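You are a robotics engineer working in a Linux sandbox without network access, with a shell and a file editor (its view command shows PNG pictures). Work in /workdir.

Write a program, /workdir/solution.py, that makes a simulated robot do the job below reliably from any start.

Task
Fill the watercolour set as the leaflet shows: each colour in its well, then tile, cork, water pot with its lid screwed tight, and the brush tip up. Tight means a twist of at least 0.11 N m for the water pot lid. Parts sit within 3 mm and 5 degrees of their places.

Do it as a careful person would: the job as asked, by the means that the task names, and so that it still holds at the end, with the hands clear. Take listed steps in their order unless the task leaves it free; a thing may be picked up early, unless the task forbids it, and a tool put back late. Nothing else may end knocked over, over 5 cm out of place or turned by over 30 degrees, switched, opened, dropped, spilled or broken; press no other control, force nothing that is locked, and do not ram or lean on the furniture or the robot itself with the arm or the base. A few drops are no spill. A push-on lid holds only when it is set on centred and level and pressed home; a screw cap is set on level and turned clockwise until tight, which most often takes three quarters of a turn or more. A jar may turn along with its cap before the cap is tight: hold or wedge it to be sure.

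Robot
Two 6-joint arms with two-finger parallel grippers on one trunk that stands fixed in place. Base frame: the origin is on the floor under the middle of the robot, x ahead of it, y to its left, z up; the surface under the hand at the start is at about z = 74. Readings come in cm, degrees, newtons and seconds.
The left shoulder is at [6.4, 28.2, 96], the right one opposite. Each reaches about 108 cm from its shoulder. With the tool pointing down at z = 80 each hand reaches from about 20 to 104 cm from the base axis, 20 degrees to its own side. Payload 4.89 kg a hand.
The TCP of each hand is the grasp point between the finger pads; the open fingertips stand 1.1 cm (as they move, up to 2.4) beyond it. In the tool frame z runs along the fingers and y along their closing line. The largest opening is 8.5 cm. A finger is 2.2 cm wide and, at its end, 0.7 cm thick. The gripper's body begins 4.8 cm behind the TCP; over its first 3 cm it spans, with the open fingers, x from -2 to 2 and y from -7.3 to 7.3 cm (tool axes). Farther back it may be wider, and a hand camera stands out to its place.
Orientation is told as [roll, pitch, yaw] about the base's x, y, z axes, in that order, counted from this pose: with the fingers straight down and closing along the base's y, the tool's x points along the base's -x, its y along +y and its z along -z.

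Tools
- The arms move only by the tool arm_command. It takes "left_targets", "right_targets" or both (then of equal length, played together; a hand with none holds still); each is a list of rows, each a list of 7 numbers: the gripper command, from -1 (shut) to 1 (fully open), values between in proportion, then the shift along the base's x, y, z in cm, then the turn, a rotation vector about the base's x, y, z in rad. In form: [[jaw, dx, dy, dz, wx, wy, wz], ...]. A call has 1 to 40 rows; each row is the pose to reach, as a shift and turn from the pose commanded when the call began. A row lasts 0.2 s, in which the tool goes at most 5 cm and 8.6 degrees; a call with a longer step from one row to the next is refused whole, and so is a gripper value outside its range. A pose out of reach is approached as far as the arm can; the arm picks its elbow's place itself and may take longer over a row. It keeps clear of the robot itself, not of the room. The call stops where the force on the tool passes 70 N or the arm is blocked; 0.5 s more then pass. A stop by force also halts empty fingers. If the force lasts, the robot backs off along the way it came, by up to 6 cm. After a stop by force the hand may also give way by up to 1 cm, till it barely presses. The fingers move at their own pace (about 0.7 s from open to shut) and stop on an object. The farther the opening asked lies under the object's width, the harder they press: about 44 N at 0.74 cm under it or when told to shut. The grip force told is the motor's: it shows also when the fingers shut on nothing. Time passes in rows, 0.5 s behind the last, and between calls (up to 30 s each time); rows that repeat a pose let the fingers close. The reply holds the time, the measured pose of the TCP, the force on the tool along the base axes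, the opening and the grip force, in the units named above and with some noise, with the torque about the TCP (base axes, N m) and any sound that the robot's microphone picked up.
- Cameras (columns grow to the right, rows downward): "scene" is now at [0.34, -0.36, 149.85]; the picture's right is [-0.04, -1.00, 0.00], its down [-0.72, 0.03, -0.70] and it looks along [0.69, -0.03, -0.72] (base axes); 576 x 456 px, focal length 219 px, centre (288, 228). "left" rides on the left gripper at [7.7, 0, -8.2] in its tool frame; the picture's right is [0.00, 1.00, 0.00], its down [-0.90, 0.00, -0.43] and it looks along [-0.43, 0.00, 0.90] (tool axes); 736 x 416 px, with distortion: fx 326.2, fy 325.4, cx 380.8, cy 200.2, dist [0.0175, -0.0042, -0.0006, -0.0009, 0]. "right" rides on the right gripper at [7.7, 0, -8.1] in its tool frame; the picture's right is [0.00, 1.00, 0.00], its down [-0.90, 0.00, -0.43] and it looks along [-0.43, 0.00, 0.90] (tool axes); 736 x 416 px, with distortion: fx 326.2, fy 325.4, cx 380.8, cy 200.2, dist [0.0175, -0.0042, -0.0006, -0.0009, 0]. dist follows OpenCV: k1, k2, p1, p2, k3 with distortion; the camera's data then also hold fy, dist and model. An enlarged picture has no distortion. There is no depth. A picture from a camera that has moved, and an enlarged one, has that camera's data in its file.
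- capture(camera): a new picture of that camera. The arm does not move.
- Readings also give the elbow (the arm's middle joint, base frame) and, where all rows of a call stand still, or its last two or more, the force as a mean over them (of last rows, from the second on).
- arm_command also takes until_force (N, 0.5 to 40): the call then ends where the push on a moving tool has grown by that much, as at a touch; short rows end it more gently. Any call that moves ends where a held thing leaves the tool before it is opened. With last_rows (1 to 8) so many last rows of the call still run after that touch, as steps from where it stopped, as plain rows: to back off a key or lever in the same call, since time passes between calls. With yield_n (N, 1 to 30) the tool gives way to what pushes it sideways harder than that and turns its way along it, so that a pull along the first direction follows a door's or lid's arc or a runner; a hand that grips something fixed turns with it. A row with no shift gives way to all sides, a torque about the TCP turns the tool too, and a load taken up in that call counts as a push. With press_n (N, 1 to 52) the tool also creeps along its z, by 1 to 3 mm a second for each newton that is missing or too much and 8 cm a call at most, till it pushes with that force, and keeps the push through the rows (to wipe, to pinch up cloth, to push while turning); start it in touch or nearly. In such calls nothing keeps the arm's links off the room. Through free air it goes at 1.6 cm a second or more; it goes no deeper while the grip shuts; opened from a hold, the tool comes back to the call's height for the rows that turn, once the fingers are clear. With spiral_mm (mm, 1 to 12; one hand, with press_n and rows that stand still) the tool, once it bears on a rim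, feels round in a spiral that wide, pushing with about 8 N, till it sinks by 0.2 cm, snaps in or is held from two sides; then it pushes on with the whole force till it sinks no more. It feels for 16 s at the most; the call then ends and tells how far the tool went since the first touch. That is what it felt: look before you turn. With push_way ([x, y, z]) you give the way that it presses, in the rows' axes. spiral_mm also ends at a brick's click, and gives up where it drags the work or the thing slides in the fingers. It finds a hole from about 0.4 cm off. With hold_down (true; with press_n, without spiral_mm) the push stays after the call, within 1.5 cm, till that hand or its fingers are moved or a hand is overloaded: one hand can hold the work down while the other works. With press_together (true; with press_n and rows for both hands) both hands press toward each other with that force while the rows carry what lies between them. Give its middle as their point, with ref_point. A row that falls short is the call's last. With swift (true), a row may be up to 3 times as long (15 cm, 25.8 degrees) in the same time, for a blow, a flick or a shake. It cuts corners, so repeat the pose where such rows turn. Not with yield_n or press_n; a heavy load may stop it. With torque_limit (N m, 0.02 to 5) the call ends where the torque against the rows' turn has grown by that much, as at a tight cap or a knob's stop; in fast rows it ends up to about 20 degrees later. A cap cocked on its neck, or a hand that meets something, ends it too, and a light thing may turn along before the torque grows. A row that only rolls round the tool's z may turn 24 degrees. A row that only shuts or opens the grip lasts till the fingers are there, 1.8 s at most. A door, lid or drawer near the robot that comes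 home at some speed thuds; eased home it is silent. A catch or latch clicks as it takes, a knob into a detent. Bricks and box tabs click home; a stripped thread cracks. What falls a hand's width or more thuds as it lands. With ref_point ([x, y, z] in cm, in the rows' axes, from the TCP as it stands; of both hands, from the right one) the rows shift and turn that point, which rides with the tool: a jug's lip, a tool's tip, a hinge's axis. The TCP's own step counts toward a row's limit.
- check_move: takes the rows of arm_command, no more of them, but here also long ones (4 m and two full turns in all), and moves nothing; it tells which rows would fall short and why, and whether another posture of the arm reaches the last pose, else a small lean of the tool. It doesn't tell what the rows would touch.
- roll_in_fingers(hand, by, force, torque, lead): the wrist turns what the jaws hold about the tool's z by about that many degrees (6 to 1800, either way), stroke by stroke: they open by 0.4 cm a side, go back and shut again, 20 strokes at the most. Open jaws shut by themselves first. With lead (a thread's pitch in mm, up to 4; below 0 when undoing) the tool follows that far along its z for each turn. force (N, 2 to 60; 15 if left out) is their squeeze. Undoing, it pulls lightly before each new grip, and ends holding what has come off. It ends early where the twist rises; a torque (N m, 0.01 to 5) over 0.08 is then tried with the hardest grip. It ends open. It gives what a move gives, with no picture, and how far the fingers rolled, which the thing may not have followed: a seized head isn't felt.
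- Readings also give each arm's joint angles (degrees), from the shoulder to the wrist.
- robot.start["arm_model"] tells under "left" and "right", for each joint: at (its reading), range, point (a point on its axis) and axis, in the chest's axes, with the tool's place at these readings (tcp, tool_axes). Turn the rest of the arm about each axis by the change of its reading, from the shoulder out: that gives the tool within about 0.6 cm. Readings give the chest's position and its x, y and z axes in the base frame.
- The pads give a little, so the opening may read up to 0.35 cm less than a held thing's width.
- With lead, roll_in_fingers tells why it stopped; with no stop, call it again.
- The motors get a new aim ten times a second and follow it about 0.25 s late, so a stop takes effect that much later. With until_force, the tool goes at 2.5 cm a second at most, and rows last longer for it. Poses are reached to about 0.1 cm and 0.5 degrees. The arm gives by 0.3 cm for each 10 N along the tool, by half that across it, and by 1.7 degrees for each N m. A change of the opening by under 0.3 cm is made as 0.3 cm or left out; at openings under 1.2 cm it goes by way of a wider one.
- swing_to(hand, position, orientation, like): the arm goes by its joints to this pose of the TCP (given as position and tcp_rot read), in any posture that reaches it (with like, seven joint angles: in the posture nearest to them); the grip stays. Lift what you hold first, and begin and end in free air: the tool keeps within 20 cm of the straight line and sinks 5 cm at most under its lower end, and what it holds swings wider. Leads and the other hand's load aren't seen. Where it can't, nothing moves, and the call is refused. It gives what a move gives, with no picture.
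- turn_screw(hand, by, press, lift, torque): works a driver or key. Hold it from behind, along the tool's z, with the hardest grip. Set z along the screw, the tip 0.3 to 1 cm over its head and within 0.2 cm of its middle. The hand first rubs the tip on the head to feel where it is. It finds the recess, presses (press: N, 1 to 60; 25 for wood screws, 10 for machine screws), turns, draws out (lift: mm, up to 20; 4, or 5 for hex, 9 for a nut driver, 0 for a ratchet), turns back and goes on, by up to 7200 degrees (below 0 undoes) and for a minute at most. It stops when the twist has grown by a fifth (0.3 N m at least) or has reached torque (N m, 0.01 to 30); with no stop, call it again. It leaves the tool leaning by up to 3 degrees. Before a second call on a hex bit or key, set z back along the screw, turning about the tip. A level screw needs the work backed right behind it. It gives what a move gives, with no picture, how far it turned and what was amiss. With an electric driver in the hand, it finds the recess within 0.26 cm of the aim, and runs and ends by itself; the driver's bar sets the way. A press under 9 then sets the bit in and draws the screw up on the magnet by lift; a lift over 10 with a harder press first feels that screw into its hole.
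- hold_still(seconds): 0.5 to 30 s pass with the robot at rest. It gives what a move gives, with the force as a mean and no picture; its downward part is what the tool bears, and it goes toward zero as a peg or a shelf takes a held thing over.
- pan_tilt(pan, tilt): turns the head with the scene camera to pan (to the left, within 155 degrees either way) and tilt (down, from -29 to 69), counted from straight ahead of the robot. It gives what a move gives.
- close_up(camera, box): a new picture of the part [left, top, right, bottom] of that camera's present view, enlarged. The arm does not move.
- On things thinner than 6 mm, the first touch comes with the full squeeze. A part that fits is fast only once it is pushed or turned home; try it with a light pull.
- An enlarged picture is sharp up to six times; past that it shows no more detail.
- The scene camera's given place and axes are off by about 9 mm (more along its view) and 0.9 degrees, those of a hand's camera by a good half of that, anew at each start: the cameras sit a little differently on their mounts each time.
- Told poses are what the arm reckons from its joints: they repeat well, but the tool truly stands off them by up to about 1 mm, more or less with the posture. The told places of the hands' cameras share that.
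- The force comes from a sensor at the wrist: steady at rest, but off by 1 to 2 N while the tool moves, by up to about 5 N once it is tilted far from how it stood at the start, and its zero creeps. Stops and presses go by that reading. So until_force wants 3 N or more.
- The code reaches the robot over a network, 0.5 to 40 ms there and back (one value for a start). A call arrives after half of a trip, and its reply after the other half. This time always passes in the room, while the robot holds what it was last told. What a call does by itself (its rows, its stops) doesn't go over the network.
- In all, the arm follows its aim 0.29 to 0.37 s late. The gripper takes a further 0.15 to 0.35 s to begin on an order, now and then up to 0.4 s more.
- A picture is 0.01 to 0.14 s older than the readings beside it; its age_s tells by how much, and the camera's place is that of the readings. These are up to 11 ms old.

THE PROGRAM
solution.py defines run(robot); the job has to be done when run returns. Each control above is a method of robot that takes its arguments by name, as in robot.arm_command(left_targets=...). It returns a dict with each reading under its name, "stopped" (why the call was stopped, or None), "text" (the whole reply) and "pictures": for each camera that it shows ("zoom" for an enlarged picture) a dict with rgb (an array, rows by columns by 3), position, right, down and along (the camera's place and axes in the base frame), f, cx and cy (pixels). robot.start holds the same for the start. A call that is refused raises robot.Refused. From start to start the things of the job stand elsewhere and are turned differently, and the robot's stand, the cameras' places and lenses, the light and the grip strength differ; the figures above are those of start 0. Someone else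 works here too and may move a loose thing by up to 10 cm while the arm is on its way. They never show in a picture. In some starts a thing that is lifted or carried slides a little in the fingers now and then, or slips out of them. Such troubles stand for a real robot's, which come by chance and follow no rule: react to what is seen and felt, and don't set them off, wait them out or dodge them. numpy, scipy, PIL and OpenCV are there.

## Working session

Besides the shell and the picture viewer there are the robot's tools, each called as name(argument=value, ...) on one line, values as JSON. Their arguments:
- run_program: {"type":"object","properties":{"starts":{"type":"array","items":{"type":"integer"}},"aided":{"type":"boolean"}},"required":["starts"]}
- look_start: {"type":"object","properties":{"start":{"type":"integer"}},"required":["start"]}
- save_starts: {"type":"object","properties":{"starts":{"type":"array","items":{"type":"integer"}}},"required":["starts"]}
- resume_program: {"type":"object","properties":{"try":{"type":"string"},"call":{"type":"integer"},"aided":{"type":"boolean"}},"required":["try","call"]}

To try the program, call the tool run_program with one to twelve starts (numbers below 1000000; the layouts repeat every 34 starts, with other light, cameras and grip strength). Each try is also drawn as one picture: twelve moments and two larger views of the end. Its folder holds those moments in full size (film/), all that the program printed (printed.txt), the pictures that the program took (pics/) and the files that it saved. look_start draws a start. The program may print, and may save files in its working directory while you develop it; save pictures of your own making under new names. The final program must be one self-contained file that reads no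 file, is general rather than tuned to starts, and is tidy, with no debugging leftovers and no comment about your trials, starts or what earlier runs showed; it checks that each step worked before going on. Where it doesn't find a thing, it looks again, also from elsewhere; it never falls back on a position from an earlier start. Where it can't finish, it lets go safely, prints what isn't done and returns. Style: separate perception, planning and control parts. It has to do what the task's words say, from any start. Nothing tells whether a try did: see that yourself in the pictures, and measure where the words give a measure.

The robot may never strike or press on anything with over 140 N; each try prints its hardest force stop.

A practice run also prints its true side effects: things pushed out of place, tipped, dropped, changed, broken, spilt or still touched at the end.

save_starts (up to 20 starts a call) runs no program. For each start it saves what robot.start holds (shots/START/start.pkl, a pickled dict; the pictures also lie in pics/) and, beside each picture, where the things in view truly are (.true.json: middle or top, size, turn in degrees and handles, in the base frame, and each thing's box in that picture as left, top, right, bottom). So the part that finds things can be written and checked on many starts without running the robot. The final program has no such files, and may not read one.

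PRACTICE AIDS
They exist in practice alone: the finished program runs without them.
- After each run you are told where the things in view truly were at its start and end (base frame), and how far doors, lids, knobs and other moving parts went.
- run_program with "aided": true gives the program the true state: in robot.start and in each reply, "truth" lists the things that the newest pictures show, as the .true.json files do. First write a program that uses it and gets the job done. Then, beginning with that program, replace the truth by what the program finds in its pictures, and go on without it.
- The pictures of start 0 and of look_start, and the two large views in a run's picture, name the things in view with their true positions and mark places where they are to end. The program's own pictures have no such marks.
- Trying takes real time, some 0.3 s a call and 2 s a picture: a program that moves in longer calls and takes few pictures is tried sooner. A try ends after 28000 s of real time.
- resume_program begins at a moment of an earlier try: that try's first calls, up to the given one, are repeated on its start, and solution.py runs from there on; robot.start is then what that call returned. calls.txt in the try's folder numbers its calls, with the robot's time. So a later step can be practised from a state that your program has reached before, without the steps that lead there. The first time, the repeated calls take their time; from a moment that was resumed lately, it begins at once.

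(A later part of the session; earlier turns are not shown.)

run_program(starts=[5018,6034,6079,6082,6058,6015,6047,6088,6067,6089,6110,6012])

```text
start 5018: the program ran to its end; ended at 819 s after 411 calls; force stops 0; side effects: none; picture: runs/054_start5018/film.png
truly, at the start (base frame, cm): pan holder middle [79.7, -18.8, 76.0], turned 91.0 degrees; yellow paint pan middle [65.8, -24.9, 75.3], turned 43.0 degrees; orange paint pan middle [90.8, 29.2, 75.2], turned -94.0 degrees; red paint pan middle [81.0, -53.1, 75.3], turned -178.0 degrees; pink paint pan middle [54.0, -7.9, 74.8], turned 157.0 degrees; purple paint pan middle [73.3, -37.0, 75.7], turned 67.0 degrees; blue paint pan middle [71.7, 19.4, 75.7], turned 152.0 degrees; teal paint pan middle [80.2, 9.2, 75.7], turned 121.0 degrees; green paint pan middle [62.6, -32.4, 74.8], turned 175.0 degrees; brown paint pan middle [81.1, 18.2, 75.7], turned 74.0 degrees; beige paint pan middle [67.6, -54.3, 74.8], turned 94.0 degrees; grey paint pan middle [93.7, -22.4, 75.7], turned -72.0 degrees; black paint pan middle [56.1, 18.6, 74.8], turned -137.0 degrees; mixing tile middle [98.0, 16.7, 75.7], turned -141.0 degrees; cork dabbing block middle [93.2, 1.5, 76.0], turned -16.0 degrees; square water pot middle [89.1, -38.1, 76.9], turned 14.0 degrees
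truly, at the end (base frame, cm): pan holder middle [79.4, -18.7, 76.0], turned 90.0 degrees; yellow paint pan middle [73.0, -29.6, 77.2], turned 90.0 degrees; orange paint pan middle [73.0, -25.3, 77.2], turned 90.0 degrees; red paint pan middle [73.1, -20.8, 77.2], turned -90.0 degrees; pink paint pan middle [73.0, -16.5, 77.2], turned 91.0 degrees; purple paint pan middle [73.1, -12.0, 77.2], turned 90.0 degrees; blue paint pan middle [73.2, -7.6, 77.2], turned 90.0 degrees; teal paint pan middle [78.5, -29.7, 77.2], turned 90.0 degrees; green paint pan middle [78.6, -25.3, 77.2], turned 90.0 degrees; brown paint pan middle [78.7, -20.9, 77.2], turned 90.0 degrees; beige paint pan middle [78.7, -16.5, 77.2], turned 90.0 degrees; grey paint pan middle [78.7, -12.1, 77.2], turned -91.0 degrees; black paint pan middle [78.7, -7.7, 77.2], turned -90.0 degrees; mixing tile middle [85.0, -27.0, 77.2], turned 89.0 degrees; cork dabbing block middle [85.1, -18.5, 77.5], turned -91.0 degrees; square water pot middle [85.1, -12.2, 78.4], turned -2.0 degrees
pink: the part isn't where it was measured; looking again
The set is filled.
real 634 cpu 48

start 6034: the program ran to its end; ended at 634 s after 342 calls; force stops 0; side effects: none; picture: runs/054_start6034/film.png
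truly, at the start (base frame, cm): pan holder middle [59.6, -12.0, 76.0], turned -90.0 degrees; yellow paint pan middle [50.4, -37.1, 75.7], turned -66.0 degrees; orange paint pan middle [77.0, 26.5, 75.7], turned -95.0 degrees; red paint pan middle [75.4, -44.0, 75.7], turned -154.0 degrees; pink paint pan middle [43.4, -2.8, 74.8], turned -32.0 degrees; purple paint pan middle [51.4, -45.3, 75.7], turned 53.0 degrees; blue paint pan middle [47.9, 13.1, 75.7], turned 135.0 degrees; teal paint pan middle [75.3, 8.3, 75.7], turned -166.0 degrees; green paint pan middle [43.8, -26.6, 74.8], turned 169.0 degrees; brown paint pan middle [66.0, 21.6, 75.7], turned 1.0 degrees; beige paint pan middle [62.0, -42.6, 75.7], turned -3.0 degrees; grey paint pan middle [73.7, -27.0, 75.7], turned 24.0 degrees; black paint pan middle [46.5, 21.8, 75.3], turned -86.0 degrees; mixing tile middle [76.7, 18.8, 75.7], turned -41.0 degrees; cork dabbing block middle [73.8, 0.5, 76.0], turned 109.0 degrees; square water pot middle [78.2, -37.6, 76.9], turned -6.0 degrees
truly, at the end (base frame, cm): pan holder middle [59.6, -11.9, 76.0], turned -90.0 degrees; yellow paint pan middle [66.1, -0.9, 77.2], turned -90.0 degrees; orange paint pan middle [66.0, -5.3, 77.2], turned -90.0 degrees; red paint pan middle [66.0, -9.7, 77.2], turned -90.0 degrees; pink paint pan middle [66.0, -14.1, 77.2], turned -90.0 degrees; purple paint pan middle [66.0, -18.5, 77.2], turned 90.0 degrees; blue paint pan middle [66.0, -22.9, 77.2], turned 90.0 degrees; teal paint pan middle [60.4, -0.9, 77.2], turned 90.0 degrees; green paint pan middle [60.4, -5.3, 77.2], turned 90.0 degrees; brown paint pan middle [60.4, -9.7, 77.2], turned -90.0 degrees; beige paint pan middle [60.4, -14.1, 77.2], turned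 90.0 degrees; grey paint pan middle [60.4, -18.5, 77.2], turned 90.0 degrees; black paint pan middle [60.4, -22.9, 77.2], turned -90.0 degrees; mixing tile middle [54.1, -3.7, 77.2], turned -90.0 degrees; cork dabbing block middle [54.0, -12.1, 77.5], turned 90.0 degrees; square water pot middle [54.0, -18.4, 78.4], turned -1.0 degrees
The set is filled.
real 512 cpu 35

start 6079: the program ran to its end; ended at 665 s after 356 calls; force stops 0; side effects: none; picture: runs/054_start6079/film.png
truly, at the start (base frame, cm): pan holder middle [69.6, -12.0, 76.0], turned -90.0 degrees; yellow paint pan middle [56.3, -26.3, 75.3], turned -53.0 degrees; orange paint pan middle [70.3, 30.0, 75.3], turned 23.0 degrees; red paint pan middle [89.5, -38.5, 75.4], turned 129.0 degrees; pink paint pan middle [48.0, 7.7, 74.8], turned 71.0 degrees; purple paint pan middle [48.8, -34.9, 74.8], turned 32.0 degrees; blue paint pan middle [67.7, 19.6, 75.7], turned 6.0 degrees; teal paint pan middle [77.3, 9.6, 75.7], turned -76.0 degrees; green paint pan middle [56.1, -48.3, 75.3], turned 159.0 degrees; brown paint pan middle [75.7, 21.5, 75.7], turned -125.0 degrees; beige paint pan middle [83.0, -54.5, 74.8], turned 46.0 degrees; grey paint pan middle [84.7, -24.7, 75.7], turned -145.0 degrees; black paint pan middle [65.6, 13.1, 75.7], turned 28.0 degrees; mixing tile middle [85.9, 23.0, 75.7], turned -86.0 degrees; cork dabbing block middle [85.0, 5.5, 76.0], turned -101.0 degrees; square water pot middle [73.8, -34.8, 76.9], turned -172.0 degrees
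truly, at the end (base frame, cm): pan holder middle [69.7, -12.0, 76.0], turned -90.0 degrees; yellow paint pan middle [76.1, -1.0, 77.2], turned -90.0 degrees; orange paint pan middle [76.1, -5.4, 77.2], turned -89.0 degrees; red paint pan middle [76.1, -9.8, 77.2], turned 90.0 degrees; pink paint pan middle [76.1, -14.2, 77.2], turned 89.0 degrees; purple paint pan middle [76.1, -18.6, 77.2], turned 90.0 degrees; blue paint pan middle [76.1, -23.0, 77.2], turned -90.0 degrees; teal paint pan middle [70.4, -1.0, 77.2], turned -91.0 degrees; green paint pan middle [70.4, -5.4, 77.2], turned -90.0 degrees; brown paint pan middle [70.4, -9.8, 77.2], turned -90.0 degrees; beige paint pan middle [70.4, -14.2, 77.2], turned 90.0 degrees; grey paint pan middle [70.4, -18.5, 77.2], turned -90.0 degrees; black paint pan middle [70.5, -23.0, 77.2], turned -90.0 degrees; mixing tile middle [64.1, -3.7, 77.2], turned -90.0 degrees; cork dabbing block middle [64.0, -12.2, 77.5], turned -90.0 degrees; square water pot middle [64.1, -18.6, 78.4], turned 179.0 degrees
black: the part isn't where it was measured; looking again
The set is filled.
real 558 cpu 40

start 6082: the program ran to its end; ended at 666 s after 346 calls; force stops 0; side effects: none; picture: runs/054_start6082/film.png
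truly, at the start (base frame, cm): pan holder middle [79.6, -7.0, 76.0], turned -90.0 degrees; yellow paint pan middle [73.7, -43.6, 75.7], turned -68.0 degrees; orange paint pan middle [99.7, 17.2, 75.2], turned -1.0 degrees; red paint pan middle [88.8, -32.8, 75.7], turned -149.0 degrees; pink paint pan middle [76.5, 13.0, 75.7], turned 107.0 degrees; purple paint pan middle [57.4, -24.1, 74.8], turned -9.0 degrees; blue paint pan middle [70.0, 26.4, 75.7], turned -104.0 degrees; teal paint pan middle [85.0, 11.5, 75.7], turned 138.0 degrees; green paint pan middle [66.1, -38.7, 74.8], turned 6.0 degrees; brown paint pan middle [89.4, 33.6, 75.5], turned 45.0 degrees; beige paint pan middle [87.2, -46.0, 75.7], turned -172.0 degrees; grey paint pan middle [94.2, -26.4, 75.7], turned -11.0 degrees; black paint pan middle [77.9, 22.3, 75.7], turned 104.0 degrees; mixing tile middle [95.9, 27.7, 75.7], turned -86.0 degrees; cork dabbing block middle [93.9, -19.3, 76.0], turned 157.0 degrees; square water pot middle [98.3, -35.9, 76.9], turned 14.0 degrees
truly, at the end (base frame, cm): pan holder middle [79.6, -7.0, 76.0], turned -90.0 degrees; yellow paint pan middle [86.1, 4.0, 77.2], turned -90.0 degrees; orange paint pan middle [86.1, -0.4, 77.2], turned -90.0 degrees; red paint pan middle [86.1, -4.8, 77.2], turned -90.0 degrees; pink paint pan middle [86.1, -9.2, 77.2], turned 90.0 degrees; purple paint pan middle [86.1, -13.6, 77.2], turned -90.0 degrees; blue paint pan middle [86.1, -18.0, 77.2], turned -90.0 degrees; teal paint pan middle [80.5, 4.1, 77.2], turned 90.0 degrees; green paint pan middle [80.5, -0.4, 77.2], turned 90.0 degrees; brown paint pan middle [80.5, -4.7, 77.2], turned 90.0 degrees; beige paint pan middle [80.5, -9.2, 77.2], turned -90.0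 degrees; grey paint pan middle [80.5, -13.5, 77.2], turned -90.0 degrees; black paint pan middle [80.4, -17.9, 77.2], turned 90.0 degrees; mixing tile middle [74.0, 1.2, 77.2], turned -90.0 degrees; cork dabbing block middle [74.0, -7.2, 77.5], turned 90.0 degrees; square water pot middle [74.0, -13.6, 78.4], turned -1.0 degrees
The set is filled.
real 533 cpu 35

start 6058: the program ran to its end; ended at 648 s after 338 calls; force stops 0; side effects: none; picture: runs/054_start6058/film.png
truly, at the start (base frame, cm): pan holder middle [69.6, -17.0, 76.0], turned -90.0 degrees; yellow paint pan middle [51.6, -49.9, 74.8], turned -76.0 degrees; orange paint pan middle [74.1, 9.1, 75.7], turned -97.0 degrees; red paint pan middle [78.0, -47.3, 75.7], turned 30.0 degrees; pink paint pan middle [52.0, -12.6, 74.8], turned -130.0 degrees; purple paint pan middle [56.1, -43.5, 75.3], turned -93.0 degrees; blue paint pan middle [50.1, 9.5, 74.8], turned -68.0 degrees; teal paint pan middle [75.0, 4.1, 75.7], turned 106.0 degrees; green paint pan middle [62.6, -39.9, 75.7], turned -40.0 degrees; brown paint pan middle [78.0, 21.9, 75.7], turned -77.0 degrees; beige paint pan middle [72.8, -46.7, 75.7], turned 179.0 degrees; grey paint pan middle [82.9, -6.2, 75.7], turned 124.0 degrees; black paint pan middle [68.1, 12.0, 75.7], turned 125.0 degrees; mixing tile middle [84.7, 13.4, 75.7], turned -15.0 degrees; cork dabbing block middle [84.2, 1.4, 76.0], turned 6.0 degrees; square water pot middle [81.1, -54.4, 76.9], turned -105.0 degrees
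truly, at the end (base frame, cm): pan holder middle [69.7, -17.0, 76.0], turned -90.0 degrees; yellow paint pan middle [76.1, -6.0, 77.2], turned -90.0 degrees; orange paint pan middle [76.1, -10.4, 77.2], turned -90.0 degrees; red paint pan middle [76.1, -14.8, 77.2], turned 90.0 degrees; pink paint pan middle [76.1, -19.2, 77.2], turned -90.0 degrees; purple paint pan middle [76.1, -23.6, 77.2], turned -90.0 degrees; blue paint pan middle [76.2, -28.0, 77.2], turned -90.0 degrees; teal paint pan middle [70.5, -6.0, 77.2], turned 90.0 degrees; green paint pan middle [70.5, -10.4, 77.2], turned -90.0 degrees; brown paint pan middle [70.5, -14.8, 77.2], turned -90.0 degrees; beige paint pan middle [70.5, -19.2, 77.2], turned -90.0 degrees; grey paint pan middle [70.5, -23.6, 77.2], turned 91.0 degrees; black paint pan middle [70.5, -28.0, 77.2], turned 90.0 degrees; mixing tile middle [64.1, -8.8, 77.2], turned -90.0 degrees; cork dabbing block middle [64.1, -17.2, 77.5], turned -90.0 degrees; square water pot middle [64.1, -23.7, 78.4], turned -91.0 degrees
The set is filled.
real 526 cpu 44

start 6015: the program ran to its end; ended at 682 s after 352 calls; force stops 0; side effects: none; picture: runs/054_start6015/film.png
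truly, at the start (base frame, cm): pan holder middle [74.6, -12.0, 76.0], turned -90.0 degrees; yellow paint pan middle [64.7, -37.0, 75.7], turned 128.0 degrees; orange paint pan middle [92.1, 19.1, 75.7], turned 124.0 degrees; red paint pan middle [84.6, -49.9, 75.7], turned -27.0 degrees; pink paint pan middle [51.7, 0.9, 74.8], turned 6.0 degrees; purple paint pan middle [51.5, -33.0, 74.8], turned 16.0 degrees; blue paint pan middle [69.3, 24.0, 75.7], turned 179.0 degrees; teal paint pan middle [88.1, -2.5, 75.7], turned -38.0 degrees; green paint pan middle [56.6, -26.4, 74.8], turned -115.0 degrees; brown paint pan middle [74.8, 19.3, 75.7], turned 19.0 degrees; beige paint pan middle [73.7, -54.7, 74.8], turned -9.0 degrees; grey paint pan middle [90.6, -25.7, 75.7], turned -179.0 degrees; black paint pan middle [64.5, 13.0, 75.7], turned -25.0 degrees; mixing tile middle [82.5, 23.1, 75.7], turned 87.0 degrees; cork dabbing block middle [86.7, 10.8, 76.0], turned 91.0 degrees; square water pot middle [94.7, -45.0, 76.7], turned 117.0 degrees
truly, at the end (base frame, cm): pan holder middle [74.6, -12.1, 76.0], turned -90.0 degrees; yellow paint pan middle [81.0, -1.1, 77.2], turned 90.0 degrees; orange paint pan middle [81.0, -5.5, 77.2], turned 90.0 degrees; red paint pan middle [81.0, -9.8, 77.2], turned -90.0 degrees; pink paint pan middle [81.0, -14.2, 77.2], turned -90.0 degrees; purple paint pan middle [81.0, -18.6, 77.2], turned 90.0 degrees; blue paint pan middle [81.0, -23.0, 77.2], turned 90.0 degrees; teal paint pan middle [75.4, -1.1, 77.2], turned -90.0 degrees; green paint pan middle [75.4, -5.5, 77.2], turned -90.0 degrees; brown paint pan middle [75.4, -9.8, 77.2], turned 90.0 degrees; beige paint pan middle [75.4, -14.3, 77.2], turned 90.0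 degrees; grey paint pan middle [75.4, -18.7, 77.2], turned 90.0 degrees; black paint pan middle [75.5, -23.1, 77.2], turned -90.0 degrees; mixing tile middle [69.0, -3.9, 77.2], turned 90.0 degrees; cork dabbing block middle [69.0, -12.2, 77.5], turned 90.0 degrees; square water pot middle [69.0, -18.7, 78.4], turned 89.0 degrees
green: the part isn't where it was measured; looking again
The set is filled.
real 586 cpu 36

start 6047: the program ran to its end; ended at 649 s after 361 calls; force stops 0; side effects: none; picture: runs/054_start6047/film.png
truly, at the start (base frame, cm): pan holder middle [59.6, -12.0, 76.0], turned -90.0 degrees; yellow paint pan middle [52.2, -31.0, 75.7], turned 95.0 degrees; orange paint pan middle [54.6, 30.8, 74.8], turned 173.0 degrees; red paint pan middle [55.1, -53.2, 75.4], turned 146.0 degrees; pink paint pan middle [37.3, 2.9, 74.8], turned -100.0 degrees; purple paint pan middle [36.2, -27.3, 74.8], turned 6.0 degrees; blue paint pan middle [46.3, 26.1, 75.2], turned 176.0 degrees; teal paint pan middle [65.7, 6.9, 75.7], turned -48.0 degrees; green paint pan middle [49.4, -48.5, 75.7], turned 17.0 degrees; brown paint pan middle [62.1, 17.5, 75.7], turned 129.0 degrees; beige paint pan middle [66.8, -38.3, 75.7], turned -125.0 degrees; grey paint pan middle [76.5, -30.4, 75.7], turned 142.0 degrees; black paint pan middle [55.8, 17.5, 75.7], turned 165.0 degrees; mixing tile middle [74.8, 17.7, 75.7], turned 7.0 degrees; cork dabbing block middle [75.7, 6.0, 76.0], turned -51.0 degrees; square water pot middle [76.0, -49.7, 76.9], turned 65.0 degrees
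truly, at the end (base frame, cm): pan holder middle [59.6, -12.0, 76.0], turned -90.0 degrees; yellow paint pan middle [66.0, -1.0, 77.2], turned 90.0 degrees; orange paint pan middle [66.1, -5.4, 77.2], turned 90.0 degrees; red paint pan middle [66.1, -9.8, 77.2], turned -90.0 degrees; pink paint pan middle [66.0, -14.3, 77.2], turned -90.0 degrees; purple paint pan middle [66.0, -18.7, 77.2], turned 90.0 degrees; blue paint pan middle [66.1, -23.0, 77.2], turned 90.0 degrees; teal paint pan middle [60.4, -1.0, 77.2], turned -91.0 degrees; green paint pan middle [60.4, -5.4, 77.2], turned 90.0 degrees; brown paint pan middle [60.4, -9.8, 77.2], turned 90.0 degrees; beige paint pan middle [60.4, -14.2, 77.2], turned -90.0 degrees; grey paint pan middle [60.5, -18.7, 77.2], turned 90.0 degrees; black paint pan middle [60.4, -23.1, 77.2], turned 90.0 degrees; mixing tile middle [54.1, -3.8, 77.2], turned -90.0 degrees; cork dabbing block middle [54.0, -12.2, 77.5], turned -90.0 degrees; square water pot middle [54.0, -18.6, 78.4], turned 89.0 degrees
teal: the part isn't where it was measured; looking again
The set is filled.
real 530 cpu 37

start 6088: the program ran to its end; ended at 714 s after 384 calls; force stops 0; side effects: none; picture: runs/054_start6088/film.png
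truly, at the start (base frame, cm): pan holder middle [74.6, -17.0, 76.0], turned -90.0 degrees; yellow paint pan middle [61.5, -30.8, 75.3], turned -8.0 degrees; orange paint pan middle [86.0, 7.3, 75.7], turned -112.0 degrees; red paint pan middle [92.8, -51.9, 75.7], turned 73.0 degrees; pink paint pan middle [61.8, 7.0, 75.4], turned -78.0 degrees; purple paint pan middle [64.0, -44.8, 75.7], turned 46.0 degrees; blue paint pan middle [61.3, 14.0, 75.3], turned -98.0 degrees; teal paint pan middle [81.3, 1.4, 75.7], turned 15.0 degrees; green paint pan middle [51.2, -38.8, 74.8], turned 130.0 degrees; brown paint pan middle [94.9, 8.7, 75.2], turned -175.0 degrees; beige paint pan middle [85.8, -59.3, 74.8], turned -72.0 degrees; grey paint pan middle [88.7, -35.6, 75.7], turned -132.0 degrees; black paint pan middle [72.4, 24.4, 75.3], turned 57.0 degrees; mixing tile middle [89.7, 16.7, 75.7], turned 173.0 degrees; cork dabbing block middle [89.9, -5.8, 76.0], turned 48.0 degrees; square water pot middle [76.9, -59.2, 76.6], turned -32.0 degrees
truly, at the end (base frame, cm): pan holder middle [74.7, -16.9, 76.0], turned -90.0 degrees; yellow paint pan middle [81.1, -5.9, 77.2], turned 90.0 degrees; orange paint pan middle [81.0, -10.3, 77.2], turned -90.0 degrees; red paint pan middle [81.1, -14.7, 77.2], turned 90.0 degrees; pink paint pan middle [81.1, -19.2, 77.2], turned -89.0 degrees; purple paint pan middle [81.1, -23.6, 77.2], turned 90.0 degrees; blue paint pan middle [81.0, -28.0, 77.2], turned -90.0 degrees; teal paint pan middle [75.5, -5.9, 77.2], turned 90.0 degrees; green paint pan middle [75.5, -10.3, 77.2], turned 90.0 degrees; brown paint pan middle [75.5, -14.8, 77.2], turned 90.0 degrees; beige paint pan middle [75.5, -19.2, 77.2], turned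 -90.0 degrees; grey paint pan middle [75.4, -23.5, 77.2], turned -90.0 degrees; black paint pan middle [75.4, -27.9, 77.2], turned -90.0 degrees; mixing tile middle [69.1, -8.8, 77.2], turned 90.0 degrees; cork dabbing block middle [69.1, -17.2, 77.5], turned 90.0 degrees; square water pot middle [69.1, -23.5, 78.4], turned -1.0 degrees
teal: the part isn't where it was seen; looking again
The set is filled.
real 568 cpu 41

start 6067: the program ran to its end; ended at 641 s after 362 calls; force stops 0; side effects: none; picture: runs/054_start6067/film.png
truly, at the start (base frame, cm): pan holder middle [59.6, -12.0, 76.0], turned -90.0 degrees; yellow paint pan middle [47.9, -38.0, 75.7], turned 114.0 degrees; orange paint pan middle [61.2, 27.4, 75.7], turned -4.0 degrees; red paint pan middle [59.6, -45.7, 75.7], turned -102.0 degrees; pink paint pan middle [41.2, 10.0, 74.8], turned 79.0 degrees; purple paint pan middle [53.8, -40.0, 75.7], turned 157.0 degrees; blue paint pan middle [47.1, 24.3, 75.5], turned 56.0 degrees; teal paint pan middle [73.7, -0.6, 75.7], turned -85.0 degrees; green paint pan middle [53.0, -49.5, 75.7], turned -47.0 degrees; brown paint pan middle [60.1, 19.6, 75.7], turned 60.0 degrees; beige paint pan middle [63.0, -33.9, 75.7], turned -64.0 degrees; grey paint pan middle [74.1, -27.3, 75.7], turned -23.0 degrees; black paint pan middle [49.0, 17.6, 75.7], turned 145.0 degrees; mixing tile middle [73.8, 21.3, 75.7], turned -24.0 degrees; cork dabbing block middle [60.8, 9.9, 76.0], turned 117.0 degrees; square water pot middle [70.7, -51.3, 76.9], turned 84.0 degrees
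truly, at the end (base frame, cm): pan holder middle [59.6, -12.0, 76.0], turned -90.0 degrees; yellow paint pan middle [66.0, -1.0, 77.2], turned 90.0 degrees; orange paint pan middle [66.0, -5.4, 77.2], turned -90.0 degrees; red paint pan middle [66.0, -9.9, 77.2], turned -90.0 degrees; pink paint pan middle [66.0, -14.2, 77.2], turned 90.0 degrees; purple paint pan middle [66.0, -18.6, 77.2], turned 90.0 degrees; blue paint pan middle [66.0, -23.0, 77.2], turned 90.0 degrees; teal paint pan middle [60.4, -1.0, 77.2], turned -90.0 degrees; green paint pan middle [60.4, -5.4, 77.2], turned -90.0 degrees; brown paint pan middle [60.4, -9.8, 77.2], turned 90.0 degrees; beige paint pan middle [60.4, -14.2, 77.2], turned -90.0 degrees; grey paint pan middle [60.4, -18.6, 77.2], turned -90.0 degrees; black paint pan middle [60.4, -23.0, 77.2], turned 90.0 degrees; mixing tile middle [54.0, -3.8, 77.2], turned -90.0 degrees; cork dabbing block middle [54.0, -12.2, 77.5], turned 90.0 degrees; square water pot middle [54.0, -18.6, 78.4], turned 89.0 degrees
orange: the part isn't where it was measured; looking again
The set is filled.
real 535 cpu 40

start 6089: the program ran to its end; ended at 744 s after 392 calls; force stops 0; side effects: none; picture: runs/054_start6089/film.png
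truly, at the start (base frame, cm): pan holder middle [74.6, -17.0, 76.0], turned -90.0 degrees; yellow paint pan middle [52.6, -51.0, 74.8], turned -52.0 degrees; orange paint pan middle [76.1, 21.4, 75.7], turned 90.0 degrees; red paint pan middle [86.2, -58.2, 75.2], turned 96.0 degrees; pink paint pan middle [54.5, -7.5, 74.8], turned -169.0 degrees; purple paint pan middle [64.9, -52.7, 75.7], turned -36.0 degrees; blue paint pan middle [57.8, 12.1, 74.8], turned 43.0 degrees; teal paint pan middle [81.3, 5.8, 75.7], turned -105.0 degrees; green paint pan middle [61.2, -39.7, 75.2], turned 178.0 degrees; brown paint pan middle [86.7, 22.1, 75.7], turned -142.0 degrees; beige paint pan middle [77.6, -59.6, 74.8], turned 88.0 degrees; grey paint pan middle [84.0, -35.2, 75.7], turned 143.0 degrees; black paint pan middle [68.2, 14.6, 75.7], turned 86.0 degrees; mixing tile middle [94.8, 13.8, 75.5], turned 105.0 degrees; cork dabbing block middle [88.5, 3.0, 76.0], turned 142.0 degrees; square water pot middle [76.9, -50.7, 76.9], turned -79.0 degrees
truly, at the end (base frame, cm): pan holder middle [74.7, -17.0, 76.0], turned -90.0 degrees; yellow paint pan middle [81.1, -5.9, 77.2], turned -90.0 degrees; orange paint pan middle [81.1, -10.4, 77.2], turned 90.0 degrees; red paint pan middle [81.2, -14.7, 77.2], turned -90.0 degrees; pink paint pan middle [81.2, -19.2, 77.2], turned 90.0 degrees; purple paint pan middle [81.2, -23.6, 77.2], turned -90.0 degrees; blue paint pan middle [81.2, -27.9, 77.2], turned 90.0 degrees; teal paint pan middle [75.5, -6.0, 77.2], turned -90.0 degrees; green paint pan middle [75.5, -10.4, 77.2], turned -90.0 degrees; brown paint pan middle [75.5, -14.8, 77.2], turned -90.0 degrees; beige paint pan middle [75.6, -19.2, 77.2],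 turned 90.0 degrees; grey paint pan middle [75.6, -23.6, 77.2], turned 90.0 degrees; black paint pan middle [75.6, -28.0, 77.2], turned 90.0 degrees; mixing tile middle [69.1, -8.8, 77.2], turned 90.0 degrees; cork dabbing block middle [69.2, -17.2, 77.5], turned 90.0 degrees; square water pot middle [69.1, -23.6, 78.4], turned -91.0 degrees
The set is filled.
real 588 cpu 46

start 6110: the program ran to its end; ended at 643 s after 345 calls; force stops 0; side effects: none; picture: runs/054_start6110/film.png
truly, at the start (base frame, cm): pan holder middle [74.6, -17.0, 76.0], turned -90.0 degrees; yellow paint pan middle [61.6, -50.1, 75.2], turned 0.0 degrees; orange paint pan middle [69.2, 25.9, 74.8], turned -33.0 degrees; red paint pan middle [71.7, -59.5, 74.8], turned -32.0 degrees; pink paint pan middle [50.2, -3.6, 74.8], turned 41.0 degrees; purple paint pan middle [59.2, -32.6, 74.8], turned 172.0 degrees; blue paint pan middle [66.4, 16.6, 75.7], turned -35.0 degrees; teal paint pan middle [78.7, 6.2, 75.7], turned -127.0 degrees; green paint pan middle [55.4, -47.5, 74.8], turned 37.0 degrees; brown paint pan middle [78.9, 11.6, 75.7], turned -109.0 degrees; beige paint pan middle [79.7, -59.4, 74.8], turned -131.0 degrees; grey paint pan middle [75.6, -37.0, 75.7], turned -91.0 degrees; black paint pan middle [52.3, 12.8, 74.8], turned -147.0 degrees; mixing tile middle [88.4, 16.9, 75.7], turned -50.0 degrees; cork dabbing block middle [90.2, 3.7, 76.0], turned -17.0 degrees; square water pot middle [88.4, -49.3, 76.9], turned -176.0 degrees
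truly, at the end (base frame, cm): pan holder middle [74.9, -16.3, 76.0], turned -92.0 degrees; yellow paint pan middle [81.6, -5.5, 77.2], turned 88.0 degrees; orange paint pan middle [81.5, -9.9, 77.2], turned -92.0 degrees; red paint pan middle [81.4, -14.3, 77.2], turned -91.0 degrees; pink paint pan middle [81.3, -18.7, 77.2], turned 89.0 degrees; purple paint pan middle [81.1, -23.1, 77.2], turned 89.0 degrees; blue paint pan middle [81.0, -27.5, 77.2], turned -92.0 degrees; teal paint pan middle [76.1, -5.4, 77.2], turned -92.0 degrees; green paint pan middle [75.9, -9.7, 77.2], turned 88.0 degrees; brown paint pan middle [75.8, -14.1, 77.2], turned -92.0 degrees; beige paint pan middle [75.7, -18.5, 77.2], turned -92.0 degrees; grey paint pan middle [75.5, -22.9, 77.2], turned -91.0 degrees; black paint pan middle [75.3, -27.3, 77.2], turned 89.0 degrees; mixing tile middle [69.6, -8.0, 77.2], turned -91.0 degrees; cork dabbing block middle [69.3, -16.3, 77.5], turned -92.0 degrees; square water pot middle [69.1, -22.7, 78.4], turned 177.0 degrees
pink: the part isn't where it was measured; looking again
The set is filled.
real 543 cpu 37

start 6012: the program ran to its end; ended at 694 s after 346 calls; force stops 0; side effects: none; picture: runs/054_start6012/film.png
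truly, at the start (base frame, cm): pan holder middle [79.6, -12.0, 76.0], turned -90.0 degrees; yellow paint pan middle [61.9, -44.4, 74.8], turned -51.0 degrees; orange paint pan middle [86.6, 24.1, 75.7], turned -17.0 degrees; red paint pan middle [96.9, -44.7, 75.7], turned -124.0 degrees; pink paint pan middle [66.4, -6.7, 75.2], turned 174.0 degrees; purple paint pan middle [62.8, -28.8, 74.8], turned 147.0 degrees; blue paint pan middle [73.6, 29.3, 75.4], turned 156.0 degrees; teal paint pan middle [80.6, 8.0, 75.7], turned -94.0 degrees; green paint pan middle [61.4, -34.9, 74.8], turned -62.0 degrees; brown paint pan middle [81.5, 15.3, 75.7], turned 7.0 degrees; beige paint pan middle [71.8, -54.5, 74.8], turned -7.0 degrees; grey paint pan middle [94.6, -21.2, 75.7], turned -87.0 degrees; black paint pan middle [69.7, 20.8, 75.7], turned -51.0 degrees; mixing tile middle [97.0, 23.3, 75.7], turned 21.0 degrees; cork dabbing block middle [89.8, 10.7, 76.0], turned -62.0 degrees; square water pot middle [84.6, -54.9, 76.0], turned 175.0 degrees
truly, at the end (base frame, cm): pan holder middle [79.7, -11.9, 76.0], turned -90.0 degrees; yellow paint pan middle [86.1, -1.0, 77.2], turned -90.0 degrees; orange paint pan middle [86.1, -5.3, 77.2], turned -90.0 degrees; red paint pan middle [86.1, -9.7, 77.2], turned -90.0 degrees; pink paint pan middle [86.1, -14.1, 77.2], turned -90.0 degrees; purple paint pan middle [86.1, -18.5, 77.2], turned 90.0 degrees; blue paint pan middle [86.1, -22.9, 77.2], turned 90.0 degrees; teal paint pan middle [80.5, -0.9, 77.2], turned -90.0 degrees; green paint pan middle [80.5, -5.4, 77.2], turned -90.0 degrees; brown paint pan middle [80.5, -9.8, 77.2], turned 90.0 degrees; beige paint pan middle [80.5, -14.1, 77.2], turned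 90.0 degrees; grey paint pan middle [80.5, -18.5, 77.2], turned -90.0 degrees; black paint pan middle [80.6, -22.9, 77.2], turned -90.0 degrees; mixing tile middle [74.1, -3.7, 77.2], turned -90.0 degrees; cork dabbing block middle [74.1, -12.1, 77.5], turned -90.0 degrees; square water pot middle [74.1, -18.5, 78.4], turned 179.0 degrees
The set is filled.
real 553 cpu 34
```

```bash
cd /workdir && ls && ls dev
```

```text
__pycache__
dev
pics
runs
shots
solution.py
src
src_bak_010
src_bak_011
src_bak_017
src_bak_021
src_bak_023
src_bak_029
src_bak_033
src_bak_042
src_bak_045
src_bak_047
start0
brush_022_start122.pkl
brush_022_start136.pkl
brush_022_start137.pkl
brush_022_start138.pkl
brush_022_start139.pkl
brush_022_start140.pkl
brush_022_start144.pkl
brush_022_start145.pkl
brush_027_start2009.pkl
brush_027_start2016.pkl
brushfits.sh
build.py
cam0.py
ed.py
ends.py
gather.py
hand_010_start34.pkl
hand_010_start42.pkl
harness.py
held_030_start3002.pkl
held_030_start3009.pkl
held_030_start3011.pkl
held_030_start3012.pkl
held_030_start3013.pkl
held_030_start3014.pkl
held_030_start3015.pkl
held_030_start3016.pkl
held_030_start3017.pkl
held_030_start3018.pkl
held_030_start3019.pkl
held_030_start3020.pkl
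holder_011_start54.pkl
holder_011_start59.pkl
kin0.py
land.py
lib0.py
lib2.py
lidh.py
m0.pkl
mc.py
mc2.py
mont.py
n.sh
p.py
paintv_011_start54.pkl
paintv_011_start59.pkl
paintv_013_start35.pkl
paintv_013_start46.pkl
paintv_013_start76.pkl
paintv_015_start0.pkl
paintv_015_start7.pkl
paintv_016_start7.pkl
ratios.pkl
replay.py
run1.py
solution_023.txt
solution_029.txt
solution_033.txt
solution_042.txt
state_015_start0_82.pkl
state_015_start7_421.pkl
state_030_start3002_134.pkl
stats.py
sus.py
t1.py
t10.py
t11.py
t12.py
t13.py
t14.py
t15.py
t16.py
t17.py
t18.py
t19.py
t2.py
t20.py
t21.py
t22.py
t23.py
t24.py
t25.py
t3.py
t30.py
t31.py
t32.py
t33.py
t34.py
t35.py
t4.py
t40.py
t41.py
t42.py
t43.py
t44.py
t45.py
t46.py
t47.py
t48.py
t49.py
t49s.py
t5.py
t50.py
t51.py
t52.py
t53.py
t54.py
t55.py
t56.py
t57.py
t58.py
t59.py
t6.py
t60.py
t61.py
t62.py
t63.py
t64.py
t65.py
t7.py
t8.py
t9.py
unused.py
wood.pkl
x1.py
x10.py
x11.py
x12.py
x2.py
x3.py
x4.py
x5.py
x6.py
x7.py
x8.py
x9.py
```

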